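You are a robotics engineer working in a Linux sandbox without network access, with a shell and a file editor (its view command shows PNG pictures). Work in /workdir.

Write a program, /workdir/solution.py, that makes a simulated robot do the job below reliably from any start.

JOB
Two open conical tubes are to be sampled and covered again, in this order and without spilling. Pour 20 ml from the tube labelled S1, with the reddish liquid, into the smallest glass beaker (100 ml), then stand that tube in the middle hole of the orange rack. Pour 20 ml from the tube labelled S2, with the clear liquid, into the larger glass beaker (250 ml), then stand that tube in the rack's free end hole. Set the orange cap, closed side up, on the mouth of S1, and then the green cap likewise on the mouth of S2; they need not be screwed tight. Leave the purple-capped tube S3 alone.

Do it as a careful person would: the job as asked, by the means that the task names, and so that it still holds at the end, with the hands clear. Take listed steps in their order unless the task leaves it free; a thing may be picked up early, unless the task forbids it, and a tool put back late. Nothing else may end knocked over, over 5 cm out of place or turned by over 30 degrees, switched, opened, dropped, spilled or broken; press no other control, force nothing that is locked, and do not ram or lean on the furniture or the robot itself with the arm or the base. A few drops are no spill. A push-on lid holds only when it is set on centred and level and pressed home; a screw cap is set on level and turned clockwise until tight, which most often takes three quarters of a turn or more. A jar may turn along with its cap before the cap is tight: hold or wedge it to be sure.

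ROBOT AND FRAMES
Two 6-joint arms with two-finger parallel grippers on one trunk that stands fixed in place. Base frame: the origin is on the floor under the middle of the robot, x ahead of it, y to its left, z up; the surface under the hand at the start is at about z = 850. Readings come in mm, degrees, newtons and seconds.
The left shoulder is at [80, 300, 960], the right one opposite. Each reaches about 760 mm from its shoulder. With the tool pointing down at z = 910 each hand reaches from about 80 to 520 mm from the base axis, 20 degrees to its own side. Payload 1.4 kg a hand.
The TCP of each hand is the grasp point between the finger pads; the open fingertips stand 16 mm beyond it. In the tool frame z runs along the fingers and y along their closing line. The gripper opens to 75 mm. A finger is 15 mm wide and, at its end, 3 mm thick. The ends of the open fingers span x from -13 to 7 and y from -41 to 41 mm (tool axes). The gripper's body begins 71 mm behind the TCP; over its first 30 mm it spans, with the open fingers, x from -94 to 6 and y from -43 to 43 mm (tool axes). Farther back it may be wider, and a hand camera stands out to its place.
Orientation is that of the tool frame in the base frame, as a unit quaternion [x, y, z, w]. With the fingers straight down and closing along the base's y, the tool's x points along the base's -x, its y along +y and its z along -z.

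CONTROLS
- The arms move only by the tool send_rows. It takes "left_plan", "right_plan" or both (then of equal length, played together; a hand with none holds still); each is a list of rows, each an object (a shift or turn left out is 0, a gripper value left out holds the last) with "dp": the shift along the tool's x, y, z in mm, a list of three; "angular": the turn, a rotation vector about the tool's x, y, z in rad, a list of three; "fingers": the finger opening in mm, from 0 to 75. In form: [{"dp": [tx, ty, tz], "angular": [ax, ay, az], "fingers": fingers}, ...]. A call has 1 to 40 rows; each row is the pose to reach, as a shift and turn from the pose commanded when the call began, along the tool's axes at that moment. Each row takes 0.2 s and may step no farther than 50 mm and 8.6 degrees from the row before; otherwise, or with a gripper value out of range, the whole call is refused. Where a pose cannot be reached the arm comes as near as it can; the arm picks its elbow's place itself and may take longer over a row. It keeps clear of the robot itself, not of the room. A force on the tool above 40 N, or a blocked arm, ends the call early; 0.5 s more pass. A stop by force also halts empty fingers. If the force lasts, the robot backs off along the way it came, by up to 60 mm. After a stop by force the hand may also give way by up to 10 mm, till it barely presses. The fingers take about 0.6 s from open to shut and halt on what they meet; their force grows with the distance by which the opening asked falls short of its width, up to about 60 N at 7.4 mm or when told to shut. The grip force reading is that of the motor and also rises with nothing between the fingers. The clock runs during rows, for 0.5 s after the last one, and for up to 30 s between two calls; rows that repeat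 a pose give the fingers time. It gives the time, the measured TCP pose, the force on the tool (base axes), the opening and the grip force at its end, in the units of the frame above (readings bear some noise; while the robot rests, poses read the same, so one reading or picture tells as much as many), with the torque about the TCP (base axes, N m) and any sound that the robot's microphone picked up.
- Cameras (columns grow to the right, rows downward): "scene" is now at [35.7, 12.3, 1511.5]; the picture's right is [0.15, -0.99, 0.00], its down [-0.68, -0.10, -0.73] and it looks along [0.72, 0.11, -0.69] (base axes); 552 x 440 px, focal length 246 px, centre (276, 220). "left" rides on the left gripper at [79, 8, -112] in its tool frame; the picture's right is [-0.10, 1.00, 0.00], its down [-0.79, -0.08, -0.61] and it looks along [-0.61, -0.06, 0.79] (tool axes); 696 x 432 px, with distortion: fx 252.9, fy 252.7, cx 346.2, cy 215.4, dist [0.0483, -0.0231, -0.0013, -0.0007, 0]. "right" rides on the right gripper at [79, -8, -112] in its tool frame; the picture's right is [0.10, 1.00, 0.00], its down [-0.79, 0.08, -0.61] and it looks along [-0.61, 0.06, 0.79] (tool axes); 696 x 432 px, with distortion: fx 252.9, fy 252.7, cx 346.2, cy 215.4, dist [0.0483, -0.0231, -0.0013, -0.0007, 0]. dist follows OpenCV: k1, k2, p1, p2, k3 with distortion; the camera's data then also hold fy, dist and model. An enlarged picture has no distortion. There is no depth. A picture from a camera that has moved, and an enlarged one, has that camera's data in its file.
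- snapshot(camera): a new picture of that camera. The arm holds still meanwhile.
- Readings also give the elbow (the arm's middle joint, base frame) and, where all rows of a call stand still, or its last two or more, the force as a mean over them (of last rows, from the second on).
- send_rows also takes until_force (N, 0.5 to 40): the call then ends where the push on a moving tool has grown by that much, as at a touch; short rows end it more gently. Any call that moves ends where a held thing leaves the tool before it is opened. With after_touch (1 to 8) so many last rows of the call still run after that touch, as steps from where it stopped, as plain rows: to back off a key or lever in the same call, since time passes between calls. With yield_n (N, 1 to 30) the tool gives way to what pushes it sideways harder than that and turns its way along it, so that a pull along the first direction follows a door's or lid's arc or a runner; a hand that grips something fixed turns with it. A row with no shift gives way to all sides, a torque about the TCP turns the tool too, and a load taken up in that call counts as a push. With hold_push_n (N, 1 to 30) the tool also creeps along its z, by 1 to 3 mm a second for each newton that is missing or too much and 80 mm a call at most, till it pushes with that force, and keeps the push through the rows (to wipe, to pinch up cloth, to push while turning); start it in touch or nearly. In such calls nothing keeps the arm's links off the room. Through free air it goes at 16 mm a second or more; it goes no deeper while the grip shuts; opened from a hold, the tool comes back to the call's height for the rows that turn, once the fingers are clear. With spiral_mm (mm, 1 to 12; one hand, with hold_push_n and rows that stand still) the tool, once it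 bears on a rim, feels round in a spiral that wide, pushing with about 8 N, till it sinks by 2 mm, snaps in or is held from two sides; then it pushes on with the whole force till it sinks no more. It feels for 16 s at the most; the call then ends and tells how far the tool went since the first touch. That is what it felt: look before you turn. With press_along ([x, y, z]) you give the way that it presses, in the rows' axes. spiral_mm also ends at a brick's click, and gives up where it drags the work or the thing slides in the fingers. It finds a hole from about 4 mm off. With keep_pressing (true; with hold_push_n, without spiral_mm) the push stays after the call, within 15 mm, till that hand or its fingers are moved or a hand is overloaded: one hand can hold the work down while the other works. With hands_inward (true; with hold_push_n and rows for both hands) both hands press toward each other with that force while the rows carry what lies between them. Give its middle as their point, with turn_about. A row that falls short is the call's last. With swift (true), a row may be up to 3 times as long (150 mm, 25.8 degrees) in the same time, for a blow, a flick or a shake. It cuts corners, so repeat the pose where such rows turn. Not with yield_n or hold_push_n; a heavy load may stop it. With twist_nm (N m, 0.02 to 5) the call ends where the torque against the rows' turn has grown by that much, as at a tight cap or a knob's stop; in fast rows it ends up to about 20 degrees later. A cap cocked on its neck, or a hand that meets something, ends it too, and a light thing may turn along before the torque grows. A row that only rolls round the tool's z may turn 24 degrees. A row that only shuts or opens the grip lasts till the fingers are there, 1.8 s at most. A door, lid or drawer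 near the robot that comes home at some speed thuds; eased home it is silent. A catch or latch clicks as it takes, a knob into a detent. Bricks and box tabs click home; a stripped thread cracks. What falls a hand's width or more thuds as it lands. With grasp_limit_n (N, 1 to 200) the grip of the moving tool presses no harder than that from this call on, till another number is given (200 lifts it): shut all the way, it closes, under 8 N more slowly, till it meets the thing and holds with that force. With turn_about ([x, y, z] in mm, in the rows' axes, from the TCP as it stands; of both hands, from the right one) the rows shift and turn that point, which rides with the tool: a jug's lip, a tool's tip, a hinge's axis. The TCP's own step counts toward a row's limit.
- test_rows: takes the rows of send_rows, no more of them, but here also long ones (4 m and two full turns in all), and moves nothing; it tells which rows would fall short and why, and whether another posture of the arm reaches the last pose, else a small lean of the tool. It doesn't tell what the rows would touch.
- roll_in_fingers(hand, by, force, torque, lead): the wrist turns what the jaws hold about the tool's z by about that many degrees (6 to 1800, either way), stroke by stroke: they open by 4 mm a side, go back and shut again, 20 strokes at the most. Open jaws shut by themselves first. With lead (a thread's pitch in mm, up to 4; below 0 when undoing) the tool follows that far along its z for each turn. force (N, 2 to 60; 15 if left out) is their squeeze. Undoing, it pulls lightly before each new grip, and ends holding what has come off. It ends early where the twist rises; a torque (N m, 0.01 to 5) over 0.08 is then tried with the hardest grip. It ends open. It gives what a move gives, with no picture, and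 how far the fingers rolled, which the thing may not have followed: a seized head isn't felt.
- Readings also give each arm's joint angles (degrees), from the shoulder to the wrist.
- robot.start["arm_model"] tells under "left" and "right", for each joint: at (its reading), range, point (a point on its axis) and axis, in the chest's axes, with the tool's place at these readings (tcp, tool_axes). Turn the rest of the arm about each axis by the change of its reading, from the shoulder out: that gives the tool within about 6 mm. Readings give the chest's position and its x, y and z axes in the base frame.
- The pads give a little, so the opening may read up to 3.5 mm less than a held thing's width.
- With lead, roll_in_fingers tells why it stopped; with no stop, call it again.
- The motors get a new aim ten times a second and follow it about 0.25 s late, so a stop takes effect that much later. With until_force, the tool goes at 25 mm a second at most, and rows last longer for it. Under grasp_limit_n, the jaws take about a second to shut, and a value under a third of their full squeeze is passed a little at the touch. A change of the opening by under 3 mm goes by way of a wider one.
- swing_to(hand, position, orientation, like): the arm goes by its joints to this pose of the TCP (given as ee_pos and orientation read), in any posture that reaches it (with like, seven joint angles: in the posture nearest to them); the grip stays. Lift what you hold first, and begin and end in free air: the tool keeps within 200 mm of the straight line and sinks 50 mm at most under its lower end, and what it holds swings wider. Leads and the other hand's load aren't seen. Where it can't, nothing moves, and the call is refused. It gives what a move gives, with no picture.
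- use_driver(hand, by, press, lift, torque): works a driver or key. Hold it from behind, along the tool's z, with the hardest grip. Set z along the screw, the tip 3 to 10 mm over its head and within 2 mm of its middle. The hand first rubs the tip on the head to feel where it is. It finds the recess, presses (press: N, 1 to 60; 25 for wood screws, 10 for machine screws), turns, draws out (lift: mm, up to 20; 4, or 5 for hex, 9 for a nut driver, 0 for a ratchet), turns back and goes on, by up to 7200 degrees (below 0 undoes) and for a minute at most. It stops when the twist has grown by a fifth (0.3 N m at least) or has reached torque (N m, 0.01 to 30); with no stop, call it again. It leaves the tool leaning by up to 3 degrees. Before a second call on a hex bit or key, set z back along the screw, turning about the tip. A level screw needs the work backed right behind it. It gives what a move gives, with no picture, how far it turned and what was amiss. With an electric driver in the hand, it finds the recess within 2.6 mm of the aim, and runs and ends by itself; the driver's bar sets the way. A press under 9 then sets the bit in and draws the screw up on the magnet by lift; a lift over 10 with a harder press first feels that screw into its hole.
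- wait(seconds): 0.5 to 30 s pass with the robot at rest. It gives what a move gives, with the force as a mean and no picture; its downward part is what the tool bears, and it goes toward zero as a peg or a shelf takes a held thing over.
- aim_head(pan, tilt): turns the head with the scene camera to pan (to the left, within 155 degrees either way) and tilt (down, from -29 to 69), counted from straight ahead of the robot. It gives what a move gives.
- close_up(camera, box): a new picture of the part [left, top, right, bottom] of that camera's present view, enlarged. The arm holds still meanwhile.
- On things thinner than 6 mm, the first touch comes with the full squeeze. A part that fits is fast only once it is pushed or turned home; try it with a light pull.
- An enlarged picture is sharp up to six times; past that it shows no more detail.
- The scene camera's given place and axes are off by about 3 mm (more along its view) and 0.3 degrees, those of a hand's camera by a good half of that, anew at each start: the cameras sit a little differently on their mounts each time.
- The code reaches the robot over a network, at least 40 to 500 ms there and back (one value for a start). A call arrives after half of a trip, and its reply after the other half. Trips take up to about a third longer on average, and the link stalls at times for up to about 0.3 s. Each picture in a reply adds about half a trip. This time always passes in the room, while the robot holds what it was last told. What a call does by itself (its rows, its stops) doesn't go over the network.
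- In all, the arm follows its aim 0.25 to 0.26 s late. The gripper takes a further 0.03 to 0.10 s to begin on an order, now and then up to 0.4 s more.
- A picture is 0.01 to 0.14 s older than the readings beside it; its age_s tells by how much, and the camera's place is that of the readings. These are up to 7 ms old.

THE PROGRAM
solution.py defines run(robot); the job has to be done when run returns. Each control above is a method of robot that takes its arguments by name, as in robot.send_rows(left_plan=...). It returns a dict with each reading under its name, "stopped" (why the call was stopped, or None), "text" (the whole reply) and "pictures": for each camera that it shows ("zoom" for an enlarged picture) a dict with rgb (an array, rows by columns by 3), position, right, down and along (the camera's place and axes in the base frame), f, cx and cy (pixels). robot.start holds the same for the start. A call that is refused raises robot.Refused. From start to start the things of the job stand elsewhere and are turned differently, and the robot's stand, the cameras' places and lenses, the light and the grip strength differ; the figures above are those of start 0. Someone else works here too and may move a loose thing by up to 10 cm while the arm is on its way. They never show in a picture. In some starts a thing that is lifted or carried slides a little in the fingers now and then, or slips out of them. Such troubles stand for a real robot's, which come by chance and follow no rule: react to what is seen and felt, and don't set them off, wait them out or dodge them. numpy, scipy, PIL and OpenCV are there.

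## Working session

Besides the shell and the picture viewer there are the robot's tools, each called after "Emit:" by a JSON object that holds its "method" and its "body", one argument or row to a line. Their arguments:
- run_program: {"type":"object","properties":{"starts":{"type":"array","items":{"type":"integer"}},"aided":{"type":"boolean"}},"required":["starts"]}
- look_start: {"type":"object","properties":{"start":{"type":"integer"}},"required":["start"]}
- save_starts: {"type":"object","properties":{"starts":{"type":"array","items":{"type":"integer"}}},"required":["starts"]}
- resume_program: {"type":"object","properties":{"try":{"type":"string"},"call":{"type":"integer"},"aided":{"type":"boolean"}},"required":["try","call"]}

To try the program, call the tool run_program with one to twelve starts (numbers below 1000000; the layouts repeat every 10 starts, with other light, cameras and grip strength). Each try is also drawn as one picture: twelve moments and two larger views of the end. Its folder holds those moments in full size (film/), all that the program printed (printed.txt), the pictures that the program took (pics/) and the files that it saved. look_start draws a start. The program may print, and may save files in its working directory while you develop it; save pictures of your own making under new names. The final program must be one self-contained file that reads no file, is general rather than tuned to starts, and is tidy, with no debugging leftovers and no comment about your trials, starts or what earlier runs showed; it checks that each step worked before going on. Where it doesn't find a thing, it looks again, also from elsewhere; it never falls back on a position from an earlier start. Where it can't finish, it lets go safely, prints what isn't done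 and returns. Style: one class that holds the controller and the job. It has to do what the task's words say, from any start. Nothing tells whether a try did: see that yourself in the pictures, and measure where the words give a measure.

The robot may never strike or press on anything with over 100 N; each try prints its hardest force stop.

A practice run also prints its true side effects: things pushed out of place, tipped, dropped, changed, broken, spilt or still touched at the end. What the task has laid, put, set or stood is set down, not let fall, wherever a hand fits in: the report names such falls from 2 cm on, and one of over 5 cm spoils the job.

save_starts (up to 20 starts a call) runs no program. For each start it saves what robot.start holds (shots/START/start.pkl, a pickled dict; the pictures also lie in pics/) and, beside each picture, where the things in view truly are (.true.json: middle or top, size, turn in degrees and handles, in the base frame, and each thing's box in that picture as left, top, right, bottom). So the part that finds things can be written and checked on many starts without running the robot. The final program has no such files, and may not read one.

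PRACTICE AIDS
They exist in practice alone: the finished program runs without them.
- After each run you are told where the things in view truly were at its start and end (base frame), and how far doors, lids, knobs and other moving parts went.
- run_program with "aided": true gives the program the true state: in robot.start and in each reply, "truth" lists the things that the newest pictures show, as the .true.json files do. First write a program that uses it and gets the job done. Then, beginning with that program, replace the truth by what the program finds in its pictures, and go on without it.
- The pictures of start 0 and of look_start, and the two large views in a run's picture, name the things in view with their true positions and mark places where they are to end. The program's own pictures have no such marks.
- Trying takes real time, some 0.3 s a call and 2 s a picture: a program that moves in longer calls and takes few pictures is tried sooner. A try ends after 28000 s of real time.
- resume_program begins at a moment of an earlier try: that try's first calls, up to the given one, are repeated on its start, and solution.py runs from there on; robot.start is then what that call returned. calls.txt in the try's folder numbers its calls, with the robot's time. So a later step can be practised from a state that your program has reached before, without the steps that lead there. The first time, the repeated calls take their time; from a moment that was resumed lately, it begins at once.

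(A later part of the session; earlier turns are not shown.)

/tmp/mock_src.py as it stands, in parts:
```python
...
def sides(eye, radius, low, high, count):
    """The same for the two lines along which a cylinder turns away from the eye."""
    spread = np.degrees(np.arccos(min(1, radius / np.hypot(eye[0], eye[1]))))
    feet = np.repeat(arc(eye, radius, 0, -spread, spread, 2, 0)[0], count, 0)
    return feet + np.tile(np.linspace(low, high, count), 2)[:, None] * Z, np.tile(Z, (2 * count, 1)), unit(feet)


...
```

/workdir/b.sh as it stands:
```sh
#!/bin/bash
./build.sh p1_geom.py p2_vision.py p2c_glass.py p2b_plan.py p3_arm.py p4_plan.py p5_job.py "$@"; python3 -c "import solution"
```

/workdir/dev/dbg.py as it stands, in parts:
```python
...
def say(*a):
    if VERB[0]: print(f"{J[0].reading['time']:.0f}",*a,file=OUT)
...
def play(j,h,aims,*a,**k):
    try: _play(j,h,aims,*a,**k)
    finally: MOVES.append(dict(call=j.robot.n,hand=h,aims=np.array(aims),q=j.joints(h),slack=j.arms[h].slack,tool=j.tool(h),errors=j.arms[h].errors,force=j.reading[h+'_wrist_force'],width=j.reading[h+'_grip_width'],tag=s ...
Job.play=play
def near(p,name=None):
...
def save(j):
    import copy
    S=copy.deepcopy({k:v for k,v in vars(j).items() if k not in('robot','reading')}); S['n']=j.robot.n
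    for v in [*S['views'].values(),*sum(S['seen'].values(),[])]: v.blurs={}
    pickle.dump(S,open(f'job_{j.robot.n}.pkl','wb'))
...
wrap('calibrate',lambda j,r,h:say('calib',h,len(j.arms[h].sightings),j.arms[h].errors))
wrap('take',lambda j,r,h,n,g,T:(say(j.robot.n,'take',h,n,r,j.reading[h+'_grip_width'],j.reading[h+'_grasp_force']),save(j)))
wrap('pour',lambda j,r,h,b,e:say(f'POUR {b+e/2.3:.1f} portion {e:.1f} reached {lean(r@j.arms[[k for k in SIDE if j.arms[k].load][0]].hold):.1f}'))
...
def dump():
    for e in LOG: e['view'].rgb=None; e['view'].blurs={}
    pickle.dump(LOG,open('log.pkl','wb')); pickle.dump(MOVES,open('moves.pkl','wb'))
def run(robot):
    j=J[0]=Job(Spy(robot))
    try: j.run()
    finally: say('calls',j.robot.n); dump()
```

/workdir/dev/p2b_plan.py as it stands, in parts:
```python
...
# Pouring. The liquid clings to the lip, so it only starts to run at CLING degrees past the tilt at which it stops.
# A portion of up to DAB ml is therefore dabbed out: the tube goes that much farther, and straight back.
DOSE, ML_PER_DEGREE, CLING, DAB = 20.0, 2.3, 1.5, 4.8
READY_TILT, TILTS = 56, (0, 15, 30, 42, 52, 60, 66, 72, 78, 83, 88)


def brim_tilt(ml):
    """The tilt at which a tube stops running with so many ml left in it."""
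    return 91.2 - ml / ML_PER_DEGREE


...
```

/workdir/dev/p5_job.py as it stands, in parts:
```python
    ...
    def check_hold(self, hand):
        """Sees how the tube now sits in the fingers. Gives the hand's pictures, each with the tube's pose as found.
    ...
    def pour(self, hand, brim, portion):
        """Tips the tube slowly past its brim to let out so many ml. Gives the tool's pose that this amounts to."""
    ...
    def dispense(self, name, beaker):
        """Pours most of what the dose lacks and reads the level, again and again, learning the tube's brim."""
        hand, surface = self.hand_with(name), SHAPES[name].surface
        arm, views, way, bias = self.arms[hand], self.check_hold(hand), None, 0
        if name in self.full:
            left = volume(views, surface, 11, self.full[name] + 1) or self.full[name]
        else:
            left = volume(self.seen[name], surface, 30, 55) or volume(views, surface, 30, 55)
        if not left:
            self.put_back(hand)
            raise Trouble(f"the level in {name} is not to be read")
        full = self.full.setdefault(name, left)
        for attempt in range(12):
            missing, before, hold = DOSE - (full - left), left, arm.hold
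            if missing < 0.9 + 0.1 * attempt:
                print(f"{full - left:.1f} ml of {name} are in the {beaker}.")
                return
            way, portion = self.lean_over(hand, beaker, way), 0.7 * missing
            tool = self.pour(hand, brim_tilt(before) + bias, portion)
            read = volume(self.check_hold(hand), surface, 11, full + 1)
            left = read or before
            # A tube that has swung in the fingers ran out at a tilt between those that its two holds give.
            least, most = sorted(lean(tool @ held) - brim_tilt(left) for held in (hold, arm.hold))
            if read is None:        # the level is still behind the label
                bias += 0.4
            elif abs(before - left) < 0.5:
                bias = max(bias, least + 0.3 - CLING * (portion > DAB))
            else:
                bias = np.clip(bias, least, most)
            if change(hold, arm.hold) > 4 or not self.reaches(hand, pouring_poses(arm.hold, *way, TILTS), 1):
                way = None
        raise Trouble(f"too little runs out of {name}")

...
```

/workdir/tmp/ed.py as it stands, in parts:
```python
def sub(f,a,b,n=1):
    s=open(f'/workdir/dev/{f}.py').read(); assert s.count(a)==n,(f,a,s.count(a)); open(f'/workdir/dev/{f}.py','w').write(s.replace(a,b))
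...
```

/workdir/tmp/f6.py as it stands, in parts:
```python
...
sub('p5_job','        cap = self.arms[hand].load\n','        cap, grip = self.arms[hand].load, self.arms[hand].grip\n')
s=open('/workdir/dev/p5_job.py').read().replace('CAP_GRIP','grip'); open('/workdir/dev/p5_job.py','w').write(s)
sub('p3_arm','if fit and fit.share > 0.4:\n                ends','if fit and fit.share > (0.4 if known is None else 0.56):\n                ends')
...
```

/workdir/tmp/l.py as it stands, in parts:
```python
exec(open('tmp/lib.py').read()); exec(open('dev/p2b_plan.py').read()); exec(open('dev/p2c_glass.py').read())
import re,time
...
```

```bash
cd /workdir && cat dev/p2_vision.py dev/p2c_glass.py
```

```text
# ---------------------------------------------------------------- pictures

def make_view(picture, bench=None):
    """A picture with its camera: frame has the picture's right, down and along as its axes."""
    left, _, right = np.linalg.svd(np.column_stack([picture["right"], picture["down"], picture["along"]]))
    rgb = picture["rgb"].astype(np.float32)
    return SimpleNamespace(
        rgb=rgb, bench=bench_colour(rgb) if bench is None else bench, blurs={},
        frame=pose(picture["position"], left @ right), focal=np.array([picture["f"], picture.get("fy", picture["f"])]),
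        centre=np.array([picture["cx"], picture["cy"]]) - 0.5,
        distortion=np.array(picture.get("dist", np.zeros(5)), float))


def bench_colour(rgb):
    hue, saturation, value = np.moveaxis(cv2.cvtColor(rgb / 255, cv2.COLOR_RGB2HSV), -1, 0)
    beige = (hue > 20) & (hue < 110) & (saturation > 0.08) & (saturation < 0.45) & (value > 0.45)
    return np.median(rgb[beige] if beige.any() else rgb.reshape(-1, 3), 0)


def blurred(view, blur):
    """The logarithm of a picture's colours relative to the bench's, blurred."""
    if blur not in view.blurs:
        view.blurs[blur] = np.log((cv2.GaussianBlur(view.rgb, (0, 0), blur) + 10) / (view.bench + 10))
    return view.blurs[blur]


def project(view, points):
    local = (np.asarray(points, float) - place(view.frame)) @ view.frame[:3, :3]
    depth = np.maximum(local[..., 2], 1e-3)
    x, y = np.clip(local[..., 0] / depth, -1.8, 1.8), np.clip(local[..., 1] / depth, -1.3, 1.3)
    if view.distortion.any():
        k1, k2, p1, p2, k3 = view.distortion
        r2 = x * x + y * y
        gain = 1 + r2 * (k1 + r2 * (k2 + r2 * k3))
        x, y = x * gain + 2 * p1 * x * y + p2 * (r2 + 2 * x * x), y * gain + p1 * (r2 + 2 * y * y) + 2 * p2 * x * y
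    return np.stack([x, y], -1) * view.focal + view.centre


def rays(view, pixels):
    flat = (np.asarray(pixels, float) - view.centre) / view.focal
    if view.distortion.any():
        flat = cv2.undistortPoints(flat.reshape(-1, 1, 2), np.eye(3), view.distortion).reshape(flat.shape)
    return unit(np.concatenate([flat, np.ones(flat.shape[:-1] + (1,))], -1) @ view.frame[:3, :3].T)


def at_height(view, pixels, height):
    """Where the sight lines of pixels meet a level plane."""
    lines = rays(view, pixels)
    return place(view.frame) + lines * ((height - place(view.frame)[2]) / np.minimum(lines[..., 2:], -1e-3))


def in_view(view, pixels, margin=3):
    return ((pixels > margin) & (pixels < np.array(view.rgb.shape[1::-1]) - 1 - margin)).all(-1)


def sample(image, pixels):
    grid = np.ascontiguousarray(pixels.reshape(-1, pixels.shape[-2], 2), np.float32)
    values = cv2.remap(image, grid, None, cv2.INTER_LINEAR, borderMode=cv2.BORDER_REPLICATE)
    return values.reshape(pixels.shape[:-1] + image.shape[2:])


def joined(curves):
    return tuple(np.concatenate(part) for part in zip(*curves))


def box(low, high):
    return np.array([(x, y, z) for x in (low[0], high[0]) for y in (low[1], high[1]) for z in (low[2], high[2])], float)


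# ---------------------------------------------------------------- the rack, which also serves as a gauge

RACK_HOLES = np.array([-84.0, -42, 0, 42, 84])
HOLES = {"S3": RACK_HOLES[0], "S1": RACK_HOLES[2], "S2": RACK_HOLES[4]}
RACK_TOP, RACK_UNDER, RACK_FLOOR, HOLE_RADIUS = 54.3, 50.1, 3.8, 15.5
RACK_BOARDS = [((-36, -110, 0), (36, 110, RACK_FLOOR)), ((-30, -110, 0), (30, -106, RACK_TOP)),
               ((-30, 106, 0), (30, 110, RACK_TOP)), ((-30, -110, RACK_UNDER), (30, 110, RACK_TOP))]


def orange(colours):
    """How orange colours are that are given relative to the bench's."""
    return colours[..., 0] - colours[..., 2]


def rack_edges():
    """Points on the rack's edges, and the edges' directions there."""
    def line(start, end, spacing):
        span = np.subtract(end, start)
        count = int(np.linalg.norm(span) / spacing)
        return start + span * ((np.arange(count) + 0.5) / count)[:, None], np.tile(unit(span), (count, 1))

    out = turn(Z, np.arange(0, 360, 15)) @ X
    curves = [(HOLE_RADIUS * out + [0, hole, z], np.cross(Z, out))
              for hole in RACK_HOLES for z in (RACK_UNDER, RACK_TOP)]
    for s in (-1, 1):
        curves += [line((s * x, -108, z), (s * x, 108, z), 5)
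                   for x, z in ((36, 0), (36, RACK_FLOOR), (30, RACK_UNDER), (30, RACK_TOP))]
        curves += [line((s * 30, y, 6), (s * 30, y, 48), 4) for y in (-110, -106, 106, 110)]
        curves += [line((-x, s * 110, z), (x, s * 110, z), 4) for x, z in ((34, 0), (28, RACK_TOP))]
    return joined(curves)


def hits_rack(eye, lines):
    hit = []
    for low, high in RACK_BOARDS:
        a, b = (low - eye) / (lines + 1e-12), (high - eye) / (lines + 1e-12)
        enter, leave = np.minimum(a, b).max(-1), np.maximum(a, b).min(-1)
        hit.append((enter < leave) & (enter > 0))
    ends = [eye + lines * along[..., None] for along in (enter, leave)]
    for hole in RACK_HOLES:
        hit[-1] &= ~np.all([np.hypot(end[..., 0], end[..., 1] - hole) < HOLE_RADIUS for end in ends], 0)
    return np.any(hit, 0)


def rack_outline(view, frame):
    """The edge points that lie on the rack's outline in a view, their pixels and outward normals there."""
    eye = carry(inverse(frame), place(view.frame))
    points, tangents = rack_edges()
    pixels = project(view, carry(frame, points))
    normals = unit(project(view, carry(frame, points + 0.2 * tangents)) - pixels)[:, ::-1] * [1, -1]
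    scale = view.focal[0] / np.linalg.norm(eye - points, axis=1, keepdims=True)
    hit = [hits_rack(eye, rays(view, pixels + mm * scale * normals) @ frame[:3, :3]) for mm in (-1.8, -0.35, 0.35, 1.8)]
    keep = (hit[0] == hit[1]) & (hit[2] == hit[3]) & (hit[1] != hit[2]) & in_view(view, pixels)
    keep &= (carry(frame, points) - place(view.frame)) @ view.frame[:3, 2] > 20
    return points[keep], pixels[keep], (normals * np.where(hit[1], 1, -1)[:, None])[keep]


def orange_edges(view, pixels, normals, reach):
    """How far along each normal orange gives way to a pale background, and whether it does."""
    offsets = np.arange(-reach - 4, reach + 4.01, 0.5)
    profiles = sample(view.rgb, pixels[:, None] + normals[:, None] * offsets[:, None]) / view.bench
    beyond = profiles[:, np.minimum(np.arange(len(offsets)) + 6, len(offsets) - 1)]
    pale = (orange(beyond) < 0.25) & (beyond[..., 1] > 0.42)
    fall = -gaussian_filter1d(orange(profiles), 1.5, axis=1, order=1) * pale
    best = 8 + fall[:, 8:-8].argmax(1)
    before, peak, after = (fall[np.arange(len(best)), best + k] for k in (-1, 0, 1))
    fine = np.clip(0.5 * (before - after) / np.minimum(before - 2 * peak + after, -1e-8), -1, 1)
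    return offsets[best] + 0.5 * fine, (peak > 0.025) & (before <= peak) & (after <= peak)


def fit_rack(view, guess, spread, reach):
    """Moves the rack from a guessed pose until its outline lies on the picture's edges.

    spread is the guess's uncertainty in the rack's axes (mm, degrees), reach the first search width
    in pixels. Gives the pose and the weight of the evidence for it, or None if the rack is not there.
    """
    frame, prior = guess, np.diag(1 / np.array(spread, float) ** 2)
    for width in np.geomspace(reach, 2, 6).round():
        points, pixels, normals = rack_outline(view, frame)
        if len(points) < 30:
            return None
        offsets, found = orange_edges(view, pixels, normals, width)
        points, normals, targets = points[found], normals[found], (pixels + normals * offsets[:, None])[found]
        for _ in range(3):
            miss, *nudged = (((project(view, carry(frame @ from_step(step), points)) - targets) * normals).sum(1)
                             for step in 0.01 * np.eye(7, 6, -1))
            slopes = (np.array(nudged) - miss).T / 0.01
            weighted = slopes.T / (1 + (4 * miss / width) ** 2) / (0.3 * width) ** 2
            pull = weighted @ miss + prior @ to_step(inverse(guess) @ frame)
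            frame = frame @ from_step(-np.linalg.solve(weighted @ slopes + prior, pull))
    count = int((np.abs(miss) < 0.6 + view.focal[0] / 700).sum())
    fit = SimpleNamespace(frame=frame, weight=weighted @ slopes, count=count, share=count / len(found))
    return fit if count >= 30 and fit.share >= 0.3 else None


def swivel_onto_rack(view, frame, degrees):
    """The rack's pose after the swivel about the camera that best lays it on the orange in the picture."""
    points, _, normals = rack_outline(view, frame)
    if not len(points):
        return frame
    mask = cv2.GaussianBlur((orange(view.rgb / view.bench) > 0.4).astype(np.float32), (0, 0), 2.5)
    steps = np.arange(-degrees, degrees + 0.1, 0.8)
    turns = np.stack(np.meshgrid(steps, steps, steps[::4]), -1).reshape(-1, 3)
    frames = view.frame @ from_step(np.hstack([0 * turns, turns])) @ inverse(view.frame) @ frame
    pixels = project(view, carry(frames, points))
    return frames[(sample(mask, pixels - 3 * normals) - sample(mask, pixels + 3 * normals)).sum(1).argmax()]


def rough_rack(view):
    """The pose of the largest orange patch on the bench, with its y along the patch, or None."""
    mask = (orange(view.rgb / view.bench) > 0.5).astype(np.uint8)
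    if not mask.any():
        return None
    _, labels = cv2.connectedComponents(cv2.morphologyEx(mask, cv2.MORPH_CLOSE, np.ones((3, 3))))
    spots = at_height(view, np.argwhere(mask)[:, ::-1], BENCH + 0.7 * RACK_TOP)[:, :2]
    labels = labels[mask > 0] * ((spots > WORK_AREA[0]) & (spots < WORK_AREA[1])).all(1)
    if np.count_nonzero(labels) < 100:
        return None
    middle, size, angle = cv2.minAreaRect(spots[labels == np.bincount(labels[labels > 0]).argmax()].astype(np.float32))
    return pose((*middle, BENCH), turn(Z, angle + 90 * (size[0] > size[1])))


# ---------------------------------------------------------------- finding round things

TUBE_RADIUS, TUBE_HEIGHT, BORE, CONE_TOP = 14.0, 113.0, 13.2, 16.6
CAP_RADIUS, CAP_HEIGHT = 17.4, 11.6
ML_PER_MM = np.pi * BORE ** 2 / 1000

# A shape has edges (points on its outline, for an eye's place), the contrast that they show in a picture, and perhaps
# edges that it lacks. Shapes that are searched on the bench also have a test for the colour of their body.
# Ways in which a thing's pose is searched: shifts in mm and turns in degrees, in its own axes.
SLIDE, SHIFT, FREE = np.eye(6)[:2], np.eye(6)[:3], np.eye(6)[:5]
UNPINCHED = np.array([1, 0, 1, 0, 1, 0])      # the ways that two pads, which close along y, leave open


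def arc(eye, radius, height, first, last, count, up):
    """Points, tangents and outward directions on a ring, between two angles counted from the eye's side."""
    angles = np.arctan2(eye[1], eye[0]) + np.radians(np.linspace(first, last, count))
    out = np.column_stack([np.cos(angles), np.sin(angles), np.zeros(count)])
    return radius * out + height * Z, np.cross(Z, out), np.tile(up * Z, (count, 1))


def sides(eye, radius, low, high, count):
    """The same for the two lines along which a cylinder turns away from the eye."""
    spread = np.degrees(np.arccos(min(1, radius / np.hypot(eye[0], eye[1]))))
    feet = np.repeat(arc(eye, radius, 0, -spread, spread, 2, 0)[0], count, 0)
    return feet + np.tile(np.linspace(low, high, count), 2)[:, None] * Z, np.tile(Z, (2 * count, 1)), unit(feet)


def end_arc(eye, radius, height, count, up):
    """The half of a cylinder's upper (up is 1) or lower (-1) edge that lies on its outline."""
    return arc(eye, radius, height, *((100, 260) if up * (eye[2] - height) > 0 else (-80, 80)), count, up)


def cylinder(eye, radius, height, count):
    """The outline of a cylinder, with about count points on each of its four parts."""
    return joined([end_arc(eye, radius, height, count, 1), end_arc(eye, radius, 0, count, -1),
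                   sides(eye, radius, 1, height - 1, int(np.clip(count * height / (3 * radius), 4, count)))])


def plastic_contrast(inside, _on, outside):
    return ((inside - outside) @ np.array([[-1, 0], [0, -1.6], [1, 1]], np.float32)).max(-1) / 0.08


def glass_contrast(inside, on, outside):
    return (np.minimum(inside, outside) - on).mean(-1) / 0.04


def redness(colours):
    return colours[..., 0] - colours[..., 1]


def tube_shape(red):
    def body(colours):
        return redness(colours) > 0.3 if red else (redness(colours) < 0.1) & (colours[..., 2] - colours[..., 0] > 0.05)

    def edges(eye):
        return joined([cylinder(eye, TUBE_RADIUS, TUBE_HEIGHT, 18), arc(eye, BORE, CONE_TOP, -70, 70, 14 * red, -1)])

    return SimpleNamespace(radius=TUBE_RADIUS, height=TUBE_HEIGHT, contrast=plastic_contrast, edges=edges,
                           body=body, body_heights=(20, 28), surface=surface_shape(red))


def surface_shape(red):
    """The near and far edges of a liquid's surface. Clear liquid is darker between them, red liquid is redder below."""
    def edges(eye):
        points, tangents, up = joined([arc(eye, BORE, 0, middle - 66, middle + 66, 27, 1) for middle in (0, 180)])
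        return points, tangents, up if red else unit(points)

    def red_above(colours, floor):
        return np.maximum(redness(colours) - floor, 0) / 0.08

    if not red:
        return SimpleNamespace(edges=edges, contrast=lambda inside, _on, outside: (outside - inside)[..., 1] / 0.12)
    higher = SimpleNamespace(edges=lambda eye: arc(eye, BORE, 3.5, 114, 246, 27, 1),
                             contrast=lambda _inside, on, _outside: red_above(on, 0.1))
    return SimpleNamespace(edges=edges, lacks=higher,
                           contrast=lambda inside, _on, outside: red_above(inside, 0.05) - red_above(outside, 0.05))


def cap_shape(tint):
    tint = np.array(tint, np.float32)
    return SimpleNamespace(radius=CAP_RADIUS, height=CAP_HEIGHT, body_heights=(6, 11),
                           body=lambda colours: colours @ tint > 0.45,
                           contrast=lambda inside, _on, outside: (inside - outside) @ tint / 0.5,
                           edges=lambda eye: cylinder(eye, CAP_RADIUS, CAP_HEIGHT, 22))


def beaker_shape(radius, height):
    return SimpleNamespace(radius=radius + 1, height=height, body_heights=(1.1 * height, 1.3 * height),
                           body=lambda colours: (np.ptp(colours, axis=-1) < 0.2) & (colours[..., 1] > -0.6),
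                           contrast=glass_contrast, edges=lambda eye: arc(eye, radius, height, -115, 115, 50, 1))


SHAPES = {"S1": tube_shape(True), "S2": tube_shape(False),
          "small beaker": beaker_shape(26.4, 70.5), "large beaker": beaker_shape(36.4, 95.5),
          "orange cap": cap_shape((1.2, -0.6, -0.6)), "green cap": cap_shape((-1, 1, 0))}
PURPLE_CAP = cap_shape((0, -1, 1))

# What is plain to see of a tube in the rack, and of one between the fingers.
TUBE_TOP = SimpleNamespace(radius=TUBE_RADIUS, height=TUBE_HEIGHT, contrast=plastic_contrast,
                           edges=lambda eye: sides(eye, TUBE_RADIUS, 60, TUBE_HEIGHT - 6, 24))
TUBE_ENDS = SimpleNamespace(
    radius=TUBE_RADIUS, height=TUBE_HEIGHT, contrast=plastic_contrast,
    edges=lambda eye: joined([sides(eye, TUBE_RADIUS, 1, 15, 16), sides(eye, TUBE_RADIUS, 19, 42, 10),
                              sides(eye, BORE, 19, 42, 10), end_arc(eye, TUBE_RADIUS, 0, 20, -1),
                              end_arc(eye, BORE, CONE_TOP, 8, -1), end_arc(eye, TUBE_RADIUS, TUBE_HEIGHT, 8, 1)]),
    lacks=SimpleNamespace(contrast=plastic_contrast, edges=lambda eye: sides(eye, TUBE_RADIUS, -15, -6, 8)))


def extent(shape, frame):
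    return carry(frame, box((-shape.radius, -shape.radius, 0), (shape.radius, shape.radius, shape.height)))


def match(view, shape, frames, mm):
    """For each pose of a shape, how well the picture bears it out to within some mm, up to 1."""
    eye = carry(inverse(frames[len(frames) // 2]), place(view.frame))
    blur = round(float(np.clip(max(mm, 0.25) * view.focal[0] / np.linalg.norm(eye), 0.9, 8)), 1)
    points, tangents, outward = shape.edges(eye)
    pixels, ahead, beyond = (project(view, carry(frames, points + 0.1 * way)) for way in (0, tangents, outward))
    normals = unit(ahead - pixels)[..., ::-1] * [1, -1]
    normals *= np.sign((normals * (beyond - pixels)).sum(-1, keepdims=True)) * 1.5 * blur
    evidence = np.tanh(shape.contrast(*(sample(blurred(view, blur), pixels + k * normals) for k in (-1, 0, 1))))
    against = match(view, shape.lacks, frames, mm) if hasattr(shape, "lacks") else 0
    return (np.maximum(evidence, -0.3) * in_view(view, pixels)).mean(-1) - 0.4 * against


def home_in(views, shape, frame, ways, reach):
    """Searches round a pose along some ways (steps of about 1 mm), coarsely first. Gives the best pose and match."""
    step = max(reach / {2: 12, 3: 6}.get(len(ways), 2), 0.4)
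    while True:
        offsets = np.arange(-round(reach / step), round(reach / step) + 1) * step
        frames = frame @ from_step(np.stack(np.meshgrid(*[offsets] * len(ways)), -1).reshape(-1, len(ways)) @ ways)
        scores = np.mean([match(view, shape, frames, 0.6 * step) for view in views], 0)
        frame = frames[scores.argmax()]
        if step < 0.1:
            return frame, scores.max()
        reach, step = (1.4 if len(ways) < 4 else 0.8) * step, (0.5 if len(ways) < 4 else 0.8) * step


def fit_held(views, shape, frame):
    """The same for a thing between the fingers, where it may have slid or swung about their closing line."""
    swing = np.array([-np.radians(0.6 * shape.height), 0, 0, 0, 1, 0])
    moved, _ = home_in(views, shape, frame, np.array([0.6 * FREE[0], FREE[2], swing]), 14)
    ways = np.vstack([SHIFT, 0.4 * FREE[3], swing])
    stayed, moved = (home_in(views, shape, guess, ways, 2) for guess in (frame, moved))
    return moved if moved[1] > stayed[1] + 0.02 else stayed


def sight_ways(view, tube):
    """Ways of shifting a tube as a camera sees its foot: along the tube, along the line of sight, and across both."""
    sight = unit(carry(inverse(tube), place(view.frame)) - 10 * Z)
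    across = unit(np.cross(sight, Z))
    return np.array([np.cross(sight, across), sight, across]) @ SHIFT


def fit_foot(views, tube):
    """The pose of a tube, turned as given, that pictures from one camera show between the fingers, and its match."""
    ways = sight_ways(views[0], tube)
    tube, _ = home_in(views, TUBE_ENDS, tube, ways[:2] * [[1], [0.7]], 18)
    return home_in(views, TUBE_ENDS, tube, ways * [[0.5], [1.4], [0.5]], 4)


def centre_tube(view, tube):
    """Shifts a tube, and swings it about its y, onto the line midway between its sides below the fingers."""
    across = unit(np.cross(carry(inverse(tube), place(view.frame)), Z))
    heights, offsets = np.arange(2.0, 52), np.arange(-19, 19.01, 0.1)
    points = carry(tube, heights[:, None, None] * Z + offsets[:, None] * across)
    rows, edges = sample(blurred(view, 0.9), project(view, points)), []
    for inward in (rows[:, :190], rows[:, :-191:-1]):
        plastic = plastic_contrast(inward, None, inward[:, :20].mean(1, keepdims=True))
        edges.append((plastic > np.minimum(0.8, 0.5 * plastic[:, 30:75].max(1, keepdims=True))).argmax(1))
    slope, shift = theilslopes(0.05 * (edges[0] - edges[1]), heights)[:2]
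    return tube @ pose(shift * across, turn(Y, np.degrees(slope) / across[0]))


def fit_swing(view, tube):
    """How a picture from aside shows a tube to have swung about its y, the fingers' closing line, and its match."""
    found, _ = home_in([view], TUBE_ENDS, tube, np.vstack([sight_ways(view, tube)[[0, 2]], 0.7 * FREE[4]]), 16)
    found = centre_tube(view, centre_tube(view, found))
    return pose(rotation=(inverse(tube) @ found)[:3, :3]), match(view, TUBE_ENDS, found[None], 0.4)[0]


def search(view, shape, taken):
    """The best place for a shape standing on the bench, of those that are not taken, and its match."""
    spots = np.mgrid[slice(*WORK_AREA[:, 0], 4), slice(*WORK_AREA[:, 1], 4), BENCH:BENCH + 1].reshape(3, -1).T
    spots = spots[in_view(view, project(view, spots + 0.7 * shape.height * Z), 10) & ~taken(spots)]
    if not len(spots):
        return pose(), 0.0
    spots = spots[np.argsort(np.linalg.norm(place(view.frame) - spots, axis=1))]
    away = place(view.frame) - spots
    frames = pose(spots, turn(Z, np.degrees(np.arctan2(away[:, 1], away[:, 0]))))
    body = np.vstack([arc(X, 0.9 * shape.radius, z, -40, 40, 5, 0)[0] for z in shape.body_heights])
    coloured = 0.25 + 0.75 * shape.body(sample(blurred(view, 1), project(view, carry(frames, body)))).mean(-1)
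    parts = np.array_split(frames, 1 + len(frames) // 1000)
    scores = coloured * np.concatenate([match(view, shape, part, 2) for part in parts])
    best = [(*home_in([view], shape, pose(spots[i]), SLIDE, 4), coloured[i]) for i in np.argsort(scores)[-6:]]
    return max(((frame, score * colour) for frame, score, colour in best), key=lambda found: found[1])


def volume(views, surface, least, most):
    """The ml that pictures show in a tube, counted as if its bore went down to its foot; None if they do not show it.

    Each view has the tube's pose as found.
    """
    amounts, scores = np.arange(least, most, 0.05), 0
    for view in views:
        level = np.eye(3) - np.outer(Z, view.found[2, :3] / view.found[2, 2] - Z)
        scores += match(view, surface, view.found @ pose(amounts[:, None] / ML_PER_MM * Z, level), 0.5) / len(views)
    return amounts[scores.argmax()] if scores.max() > 0.18 else None
```

```bash
cd /workdir && cat tmp/v.py && python3 tmp/v.py 034 && python3 tmp/v.py 039
```

```text
import re,glob,sys
for d in sorted(glob.glob('/workdir/runs/02[578]_*'))+sorted(glob.glob('/workdir/runs/0[3-9]*'))+sorted(glob.glob('/workdir/runs/029*')):
    out=[]
    for l in open((glob.glob(d+'/log.txt')+[d+'/printed.txt'])[0]):
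        if re.search(r'take \w+ S',l): out.append([d[-11:-8]+d[-2:]+l.split()[4]])
        elif not out: continue
        elif m:=re.search(r'LEVEL \[.*?\] ([\d.]+)',l): out[-1].append(f'V{float(m[1])*.5474:.1f}')
        elif m:=re.search(r'(?:portion (\S+) )?reached ([\d.]+)',l): out[-1].append(f'p{m[1]}t{m[2]}')
        elif m:=re.search(r'tipped .* (\d+)$',l): out[-1].append('T'+m[1])
        elif m:=re.search(r'HOLD .* ?(-?\d+\.\d*) *\]',l): out[-1].append('s'+re.findall(r'-?\d+\.\d*',l.split(']')[0])[-1])
        elif m:=re.search(r'pour plan .* (\S+) (\S+)$',l): out[-1].append('side'+m[2])
    if d[-11:-8]>=(sys.argv[1:]+['027'])[0]:
        for o in out: print(*o)
03480S1 s0. V36.6 side-56 p14.0t81.0 s0. V22.8 p4.4t82.9 s1.1 V16.5
03480S1
03480S2 s-1.8 V41.3 side-48 p14.0t79.0 s-3.6 V33.2 p8.4t81.5 s-3.4 V25.1 p2.7t82.7 s-3.5 V21.3
03481S1 s-0.2 V36.3 side48 p14.0t81.1 s-0.5 V24.8 p5.9t83.0 s-0.6 V19.8 p2.4t84.1 s-0.6 V17.6 p0.9t84.5 s-0.6 V16.1
03481S2 s-0. V41.3 side-56 p14.0t79.1 s-0.3 V29.0 p5.4t81.2 s-0.5 V26.1 p3.3t82.5 s-0.6 V22.9 p1.2t83.0 s-0.6 V21.7
03482S1 s-0.2 V36.4 side-48 p14.0t81.4 s-0.4 V23.4 p4.9t83.1 s-0.5 V18.6 p1.5t83.8 s-0.6 V16.3
03482S2 s-0.2 V41.4 side56 p14.0t78.9 s-0.1 V28.8 p5.2t81.2 s0.2 V23.8 p1.7t81.9 s0.3 V21.3
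03483S1 s-0.3 V36.5 side-48 p14.0t81.3 s-0.4 V21.4 p3.5t82.8 s-0.3 V17.8 p0.9t83.3 s-0.4 V16.8
03483S2 s0.1 V41.1 side-64 p14.0t79.4 s-0.5 V28.4 p5.1t81.0 s-0.6 V25.5 p3.1t82.3 s-0.7 V22.1
03484S1 s-1. V36.6 side48 p14.0t81.3 s-4.9 V24.1 side-48 p5.3t83.1 s-4.9 V17.1
03484S2 s0.5 V41.3 side-48 p14.0t79.0 s0.4 V29.1 p5.4t81.2 s0.3 V25.6
03485S1 s0.6 V36.1 side-64 p14.0t81.3 s-4.5 V26.4 side-56 p7.2t82.2 s-4.4 V20.3 p2.9t83.6 s-4.8 V17.0
03485S2 s-1.5 V41.3 side-48 p14.0t79.0 s-1.2 V29.6 p5.8t81.3 s-2.6 V25.7 side48 p3.1t82.0 s-4.6 V20.5
03486S1 s-0.8 V36.5 side-48 p14.0t81.4 s-1. V21.2 p3.3t82.8 s-1.4 V17.6 p0.8t83.2 s-1.1 V16.2
03486S2 s-1.5 V41.2 side-48 p14.0t79.2 s-1.6 V29.8 p6.1t81.7 s-1.7 V22.8 p1.1t82.2 s-1.5 V21.9
03487S1 s0.5 V36.3 side48 p14.0t81.4 s0.2 V25.3 p6.3t83.8 s0. V18.2 p1.3t84.4 s0. V16.3
03487S2 s-0.3 V41.4 side48 p14.0t78.7 s-0.4 V26.1 p3.3t80.2 s-0.4 V23.2 p1.2t80.7 s-0.5 V22.4
03488S1 s-0.7 V36.1 side48 p14.0t81.4 s-1.3 V24.1 p5.6t83.5 s-1. V18.8 p1.9t84.3 s-1.2 V16.3
03488S2 s-0.3 V41.3 side-56 p14.0t79.2 s-0.5 V29.9 p6.0t81.5 s-0.7 V23.9 p1.8t82.2 s-0.8 V21.6
03489S1 s-1.8 V36.1 side56 p14.0t81.5 s-9.5 V27.3 side48
03489S1 s-8.3 V27.2 side48
03489S1 s0.5 V27.2 side48 p7.8t82.4 s0.3 V20.9 p3.4t83.7 s-0. V18.3 p1.6t84.2 s0. V15.8
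03489S2 s-1.1 V41.2 side-56 p14.0t79.2 s-0.9 V29.6 p5.8t81.4 s-1.6 V23.8 p1.8t82.2 s-3.2 V22.2
03582S2
03984S1 s-1.2 V36.6 side-48 p14.0t81.3 s-1.2 V22.3 p4.1t83.1 s-0.7 V16.2
03984S2 s-0.1 V41.5 side48 p14.0t78.8 s-4.7 V31.6 side48 p7.1t80.2 s-4.6 V24.0 p1.8t81.1 s-4.6 V22.7 p0.8t81.5 s-4.6 V22.2
03990S1 s-3.5 V36.3 side-48 p14.0t81.0 s-3.7 V20.5 p2.9t82.3 s-7.8 V18.3 side-48 p1.4t82.6 s-10.3 V16.0
03990S1
03990S2 s-1.8 V41.0 side-48 p14.0t79.4 s-1.5 V27.0 p4.2t81.3 s-1.3 V23.9 p2.0t82.2 s-1.3 V21.7
03991S1 s0.8 V36.3 side48 p14.0t81.0 s0.5 V25.8 p6.6t83.4 s-0.8 V20.5 side48 p2.9t84.3 s-0.9 V17.9 p1.1t84.7 s-0.9 V16.5
03991S2 s-3. V41.4 side48 p14.0t79.1 s-8. V25.8 side48 p3.1t80.5 s-9.6 V23.3 side-56
03991S2 s-0.3 V24.5 side-56 p2.2t81.5 s-0.3 V24.0 p1.8t82.3 s-3.9 V22.2
03992S1 s0.1 V36.3 side-64 p14.0t81.0 s-0. V26.2 p6.9t84.1 s-0.1 V16.2
03992S2 s0.3 V41.4 side-56 p14.0t79.3 s-0.5 V29.5 p5.6t81.4 s-0.6 V23.4 p1.4t82.0 s-4.2 V21.5
03993S1 s-3. V36.2 side-48 p14.0t80.8 s-3. V21.1 p3.4t82.3 s-3.1 V19.7 p2.4t83.3 s-3.2 V16.4
03993S2 s0.2 V41.0 side-64 p14.0t79.5 s-1.9 V28.5 p5.2t80.8 s-2.1 V23.6 side-56 p1.8t81.6 s-2.1 V23.2 p1.5t82.5 s-1.2 V19.7
03994S1 s-0.8 V36.5 side-48 p14.0t81.3 s-0.7 V19.9 p2.5t82.4 s-8.1 V19.9 side-48 p2.5t82.4 s-9.5 V19.3 p2.0t82.5 s-9.6 V17.4
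03994S2 s0.2 V41.3 side-56 p14.0t79.1 s-0.1 V27.6 p4.5t81.0 s-3.8 V25.7 side48 p3.1t81.3 s-3.7 V23.1 p1.3t81.8 s-5.5 V21.7
03995S1 s-1. V36.1 side-56 p14.0t81.1 s-1.4 V20.8 p3.3t82.5 s-1.5 V17.2
03995S2 s-0.1 V41.4 side48 p14.0t79.0 s-0.6 V28.7 p5.1t80.6 s-0.7 V24.5 p2.1t81.5 s-0.8 V20.9
03996S1 s-1.2 V36.3 side-48 p14.0t81.2 s-3.9 V19.3 side-48 p2.1t82.1 s-3.7 V17.2
03996S2 s-1.4 V41.3 side48 p14.0t79.0 s-0.1 V25.6 side-56 p3.0t81.1 s-3.3 V24.8 side48 p2.4t81.3 s-7.5 V25.1 side56
03996S2 s-1.5 V25.0 side48 p2.5t81.4 s-1.1 V21.5
03997S1 s0.4 V36.3 side-56 p14.0t81.1 s-0. V25.6 p6.5t83.4 s-0.2 V19.0 p1.9t84.3 s-0.3 V16.1
03997S2 s-0.1 V41.2 side-56 p14.0t79.1 s-0.7 V29.5 p5.8t81.3 s-1.1 V26.9 p4.0t82.8 s-1.3 V22.0
03998S1 s-1.9 V36.3 side48 p14.0t81.5 s-1.6 V23.9 p5.3t83.8 s-1.3 V19.3 p2.0t84.6 s-1.1 V15.1
03998S2 s-0.4 V41.3 side-48 p14.0t79.5 s-0.4 V27.7 p4.5t81.4 s-0.5 V24.0 p1.9t82.2 s-0.4 V22.2
03999S1 s-1.3 V36.0 side56 p14.0t81.3 s-3.1 V23.8 p5.5t83.3 s-3.1 V19.2 p2.2t84.3 s-3.1 V17.3 side48 side48 p0.9t84.7 s-3.2 V15.4
03999S2 s-0.2 V41.2 side-56 p14.0t79.2 s-0.5 V28.5 p5.1t81.0 s-1.9 V26.4 p3.7t81.9 s-1.7 V22.8 p1.1t82.4 s-5.6 V22.7 side48 p1.0t82.4 s-4.7 V16.5
03984S1 s-1.2 V36.6 side-48 p14.0t81.3 s-1.2 V22.3 p4.1t83.1 s-0.7 V16.2
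03984S2 s-0.1 V41.5 side48 p14.0t78.8 s-4.7 V31.6 side48 p7.1t80.2 s-4.6 V24.0 p1.8t81.1 s-4.6 V22.7 p0.8t81.5 s-4.6 V22.2
03990S1 s-3.5 V36.3 side-48 p14.0t81.0 s-3.7 V20.5 p2.9t82.3 s-7.8 V18.3 side-48 p1.4t82.6 s-10.3 V16.0
03990S1
03990S2 s-1.8 V41.0 side-48 p14.0t79.4 s-1.5 V27.0 p4.2t81.3 s-1.3 V23.9 p2.0t82.2 s-1.3 V21.7
03991S1 s0.8 V36.3 side48 p14.0t81.0 s0.5 V25.8 p6.6t83.4 s-0.8 V20.5 side48 p2.9t84.3 s-0.9 V17.9 p1.1t84.7 s-0.9 V16.5
03991S2 s-3. V41.4 side48 p14.0t79.1 s-8. V25.8 side48 p3.1t80.5 s-9.6 V23.3 side-56
03991S2 s-0.3 V24.5 side-56 p2.2t81.5 s-0.3 V24.0 p1.8t82.3 s-3.9 V22.2
03992S1 s0.1 V36.3 side-64 p14.0t81.0 s-0. V26.2 p6.9t84.1 s-0.1 V16.2
03992S2 s0.3 V41.4 side-56 p14.0t79.3 s-0.5 V29.5 p5.6t81.4 s-0.6 V23.4 p1.4t82.0 s-4.2 V21.5
03993S1 s-3. V36.2 side-48 p14.0t80.8 s-3. V21.1 p3.4t82.3 s-3.1 V19.7 p2.4t83.3 s-3.2 V16.4
03993S2 s0.2 V41.0 side-64 p14.0t79.5 s-1.9 V28.5 p5.2t80.8 s-2.1 V23.6 side-56 p1.8t81.6 s-2.1 V23.2 p1.5t82.5 s-1.2 V19.7
03994S1 s-0.8 V36.5 side-48 p14.0t81.3 s-0.7 V19.9 p2.5t82.4 s-8.1 V19.9 side-48 p2.5t82.4 s-9.5 V19.3 p2.0t82.5 s-9.6 V17.4
03994S2 s0.2 V41.3 side-56 p14.0t79.1 s-0.1 V27.6 p4.5t81.0 s-3.8 V25.7 side48 p3.1t81.3 s-3.7 V23.1 p1.3t81.8 s-5.5 V21.7
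03995S1 s-1. V36.1 side-56 p14.0t81.1 s-1.4 V20.8 p3.3t82.5 s-1.5 V17.2
03995S2 s-0.1 V41.4 side48 p14.0t79.0 s-0.6 V28.7 p5.1t80.6 s-0.7 V24.5 p2.1t81.5 s-0.8 V20.9
03996S1 s-1.2 V36.3 side-48 p14.0t81.2 s-3.9 V19.3 side-48 p2.1t82.1 s-3.7 V17.2
03996S2 s-1.4 V41.3 side48 p14.0t79.0 s-0.1 V25.6 side-56 p3.0t81.1 s-3.3 V24.8 side48 p2.4t81.3 s-7.5 V25.1 side56
03996S2 s-1.5 V25.0 side48 p2.5t81.4 s-1.1 V21.5
03997S1 s0.4 V36.3 side-56 p14.0t81.1 s-0. V25.6 p6.5t83.4 s-0.2 V19.0 p1.9t84.3 s-0.3 V16.1
03997S2 s-0.1 V41.2 side-56 p14.0t79.1 s-0.7 V29.5 p5.8t81.3 s-1.1 V26.9 p4.0t82.8 s-1.3 V22.0
03998S1 s-1.9 V36.3 side48 p14.0t81.5 s-1.6 V23.9 p5.3t83.8 s-1.3 V19.3 p2.0t84.6 s-1.1 V15.1
03998S2 s-0.4 V41.3 side-48 p14.0t79.5 s-0.4 V27.7 p4.5t81.4 s-0.5 V24.0 p1.9t82.2 s-0.4 V22.2
03999S1 s-1.3 V36.0 side56 p14.0t81.3 s-3.1 V23.8 p5.5t83.3 s-3.1 V19.2 p2.2t84.3 s-3.1 V17.3 side48 side48 p0.9t84.7 s-3.2 V15.4
03999S2 s-0.2 V41.2 side-56 p14.0t79.2 s-0.5 V28.5 p5.1t81.0 s-1.9 V26.4 p3.7t81.9 s-1.7 V22.8 p1.1t82.4 s-5.6 V22.7 side48 p1.0t82.4 s-4.7 V16.5
```

```bash
cd /workdir && ls runs | head -200 | tr '\n' ' '; echo; df -h /workdir /tmp | cat; ls -la /tmp | head -30; cat runs/039_start92/printed.txt | tail -5; nproc
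```

```text
002_start0 003_start0 004_start0 005_start0 006_start0 006_start1 006_start7 007_start7 008_start7 009_start7 010_start20 010_start21 010_start22 010_start23 010_start24 010_start25 010_start26 010_start28 010_start29 011_start7 012_start7 013_start7 014_start7 015_start30 015_start35 016_start30 016_start35 017_start30 017_start37 018_start30 018_start35 019_start41 020_start41 021_start41 022_start41 023_start41 024_start41 025_start42 025_start43 025_start44 025_start51 026_start42 027_start43 027_start45 027_start46 027_start47 028_start46 028_start48 028_start49 028_start50 029_start46 029_start61 029_start62 029_start63 029_start64 029_start65 030_start65 031_start70 031_start71 031_start72 031_start73 032_start70 033_start74 033_start75 033_start76 033_start77 033_start78 033_start79 034_start80 034_start81 034_start82 034_start83 034_start84 034_start85 034_start86 034_start87 034_start88 034_start89 035_start82 036_start82 037_start82 038_start82 039_start84 039_start90 039_start91 039_start92 039_start93 039_start94 039_start95 039_start96 039_start97 039_start98 039_start99 
Filesystem      Size  Used Avail Use% Mounted on
/dev/vda        252G   13G   69G  16% /
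/dev/vda        252G   13G   69G  16% /
total 549496
drwxrwxrwt  4 root  root       4096 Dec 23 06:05 .
drwxr-xr-x 22 root  root       4096 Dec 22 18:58 ..
-rw-r--r--  1 agent agent   1061113 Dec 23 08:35 .kept.list
-rw-r--r--  1 agent agent       300 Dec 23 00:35 a.txt
-rw-r--r--  1 agent agent      1033 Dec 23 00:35 b.txt
drwx------  3 agent agent      4096 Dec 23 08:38 bash_jobs.1000
drwx--x--x  2 root  root       4096 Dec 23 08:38 bash_tool_b6866951-7ba8-48d2-9436-bb279c916f81
-rw-r--r--  1 agent agent 388670743 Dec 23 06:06 levdata.pkl
-rw-r--r--  1 agent agent 172835035 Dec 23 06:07 levprof.pkl
-rw-r--r--  1 agent agent     75001 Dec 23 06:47 mock_src.py
20.2 ml of S1 are in the small beaker.
20.0 ml of S2 are in the large beaker.
2
```

```bash
cd /workdir && rm -f /tmp/levdata.pkl /tmp/levprof.pkl && sed -n '/take .* S2/,/LOWER/p' runs/039_start99/log.txt | cut -c1-170 | head -40; cat runs/039_start99/printed.txt
```

```text
419 193 take left S2 True 27.7 53.2
430 195 HOLD 0.75 [ 0.5 -0.1 -1.4 -0.2] swing 0.82
430 LEVEL [181, 184] 75.3 0.66 75.9 74.5
434 pour plan 15 [588.6  59.1 983.5] -24 -56
463 POUR 79.4 portion 14.0 reached 79.2
478 215 HOLD 0.77 [ 0.4 -0.6 -1.3 -0.5] swing 0.82
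478 LEVEL [215, 217] 52.0 0.53 52.1 51.8
505 POUR 81.2 portion 5.1 reached 81.0
520 229 HOLD 0.76 [ 0.5 -0.7 -1.6 -1.9] swing 0.80
520 LEVEL [229, 231] 48.3 0.63 48.3 48.3
541 POUR 81.9 portion 3.7 reached 81.9
556 241 HOLD 0.78 [ 0.4 -0.8 -1.4 -1.7] swing 0.81
556 LEVEL [241, 243] 41.6 0.69 41.7 41.4
576 POUR 82.4 portion 1.1 reached 82.4
591 253 HOLD 0.76 [ 3.5 -0.8 -1.9 -5.6] swing 0.82
591 LEVEL [253, 255] 41.4 0.55 41.3 40.4
595 pour plan 10 [588.6  59.2 995.5] -24 48
620 POUR 82.4 portion 1.0 reached 82.4
636 271 HOLD 0.79 [ 3.  -0.9  2.2 -4.7] swing 0.84
636 LEVEL [271, 273] 30.1 0.68 30.2 30.0
650   284 S2 0.66 d [ 0.3 -0.2  0.4 -0.7  1.8] lean 9.6 miss [-1.5 -0.2 29. ]
662   293 S2 0.71 d [-1.3 -0.3  0.  -0.2 -0.9] lean 7.7 miss [-0.9  2.   5.2]
672   301 S2 0.71 d [0.1 0.  0.1 0.  0.1] lean 8.0 miss [-2.   1.4  5.9]
688 LOWER True 0.6 [-0.4, -0.8, 2.5]
20.6 ml of S1 are in the small beaker.
24.8 ml of S2 are in the large beaker.
Both tubes are sampled, in the rack and covered.
```

```bash
cd /workdir && cat tmp/ed.py && cat > tmp/edit1.py <<'EOF'
import sys; sys.path.insert(0,'tmp')
from ed import *
sub('dev/p2_vision.py', '''        view.blurs[blur] = np.log((cv2.GaussianBlur(view.rgb, (0, 0), blur) + 10) / (view.bench + 10))
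''','''        view.blurs = {blur: np.log((cv2.GaussianBlur(view.rgb, (0, 0), blur) + 10) / (view.bench + 10))}
''')
sub('dev/p5_job.py','''arm, views, way, bias = self.arms[hand], self.check_hold(hand), None, 0''','''arm, views, way, biases = self.arms[hand], self.check_hold(hand), None, {}''')
sub('dev/p5_job.py','''            tool = self.pour(hand, brim_tilt(before) + bias, portion)
''','''            # The brim's tilt has a bias, which differs between the tube's two sides. An unknown one is taken as low.
            side = np.sign(way[3])
            bias = biases.get(side, min(0, (missing - portion - DOUBT) / ML_PER_DEGREE))
            tool = self.pour(hand, brim_tilt(before) + bias, portion)
''')
sub('dev/p5_job.py','''                bias += 0.4
            elif abs(before - left) < 0.5:
                bias = max(bias, least + 0.3 - CLING * (portion > DAB))
            else:
                bias = np.clip(bias, least, most)
''','''                biases[side] = bias + 0.4
            elif abs(before - left) < 0.5:
                biases[side] = max(bias, least + 0.3 - CLING * (portion > DAB))
            else:
                biases[side] = np.clip(bias, least, most)
''')
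sub('dev/p2b_plan.py','''# A portion of up to DAB ml is therefore dabbed out: the tube goes that much farther, and straight back.
DOSE, ML_PER_DEGREE, CLING, DAB = 20.0, 2.3, 1.5, 4.8
''','''# A portion of up to DAB ml is therefore dabbed out: the tube goes that much farther, and straight back.
# The first portion over either side of the tube may be off by DOUBT ml.
DOSE, ML_PER_DEGREE, CLING, DAB, DOUBT = 20.0, 2.3, 1.5, 4.8, 4.0
''')
sub('dev/dbg.py',''',save(j)))''',''',))''')
sub('dev/dbg.py','''    finally: say('calls',j.robot.n); dump()''','''    finally:
        import resource; say('calls',j.robot.n,'peak MB',resource.getrusage(resource.RUSAGE_SELF).ru_maxrss//1024); dump()''')
EOF
python3 tmp/edit1.py && ./b.sh dbg.py && rm -f log.txt && (time python3 tmp/mock.py 0 9 2>&1 | tail -14)
```

```text
def sub(f,a,b,n=1):
    s=open(f'/workdir/dev/{f}.py').read(); assert s.count(a)==n,(f,a,s.count(a)); open(f'/workdir/dev/{f}.py','w').write(s.replace(a,b))
def between(f,a,b,new):
    s=open(f'/workdir/dev/{f}.py').read(); i=s.index(a); k=s.index(b,i) if b else len(s); open(f'/workdir/dev/{f}.py','w').write(s[:i]+new+s[k:])Traceback (most recent call last):
  File "/workdir/tmp/edit1.py", line 3, in <module>
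    sub('dev/p2_vision.py', '''        view.blurs[blur] = np.log((cv2.GaussianBlur(view.rgb, (0, 0), blur) + 10) / (view.bench + 10))
    ~~~^^^^^^^^^^^^^^^^^^^^^^^^^^^^^^^^^^^^^^^^^^^^^^^^^^^^^^^^^^^^^^^^^^^^^^^^^^^^^^^^^^^^^^^^^^^^^^^^^^^^^^^^^^^^^^^^^^^^^^^^^^^^^^
    ''','''        view.blurs = {blur: np.log((cv2.GaussianBlur(view.rgb, (0, 0), blur) + 10) / (view.bench + 10))}
    ^^^^^^^^^^^^^^^^^^^^^^^^^^^^^^^^^^^^^^^^^^^^^^^^^^^^^^^^^^^^^^^^^^^^^^^^^^^^^^^^^^^^^^^^^^^^^^^^^^^^^^^^^^^^^^^
    ''')
    ^^^^
  File "/workdir/tmp/ed.py", line 2, in sub
    s=open(f'/workdir/dev/{f}.py').read(); assert s.count(a)==n,(f,a,s.count(a)); open(f'/workdir/dev/{f}.py','w').write(s.replace(a,b))
      ~~~~^^^^^^^^^^^^^^^^^^^^^^^^
FileNotFoundError: [Errno 2] No such file or directory: '/workdir/dev/dev/p2_vision.py.py'
```

```bash
cd /workdir && sed -i "s#'dev/\([a-z0-9_]*\)\.py'#'\1'#" tmp/edit1.py && python3 tmp/edit1.py && ./b.sh dbg.py && rm -f log.txt && (time python3 tmp/mock.py 0 9 2>&1 | tail -14); awk 'length>120' dev/p*.py
```

```text
0  ok r-56/38/15 l-56/38/15 {}
1  ok r48/38/15 l-56/38/15 {}
2  ok r-56/38/15 l-56/38/15 {}
3  ok r-56/38/15 l-56/38/15 {}
4  ok r-48/38/15 l-56/38/15 {}
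5  ok r-56/38/15 l-56/38/15 {}
6  ok r-56/38/15 l-56/38/15 {}
7  ok r-56/38/15 l-56/38/15 {}
8  ok r48/38/15 l56/38/15 {}
bad 0
real	0m25.610s
user	0m25.270s
sys	0m0.364s
```

```bash
cd /workdir && cp -r dev old/dev_040
```

```text
(no output)
```

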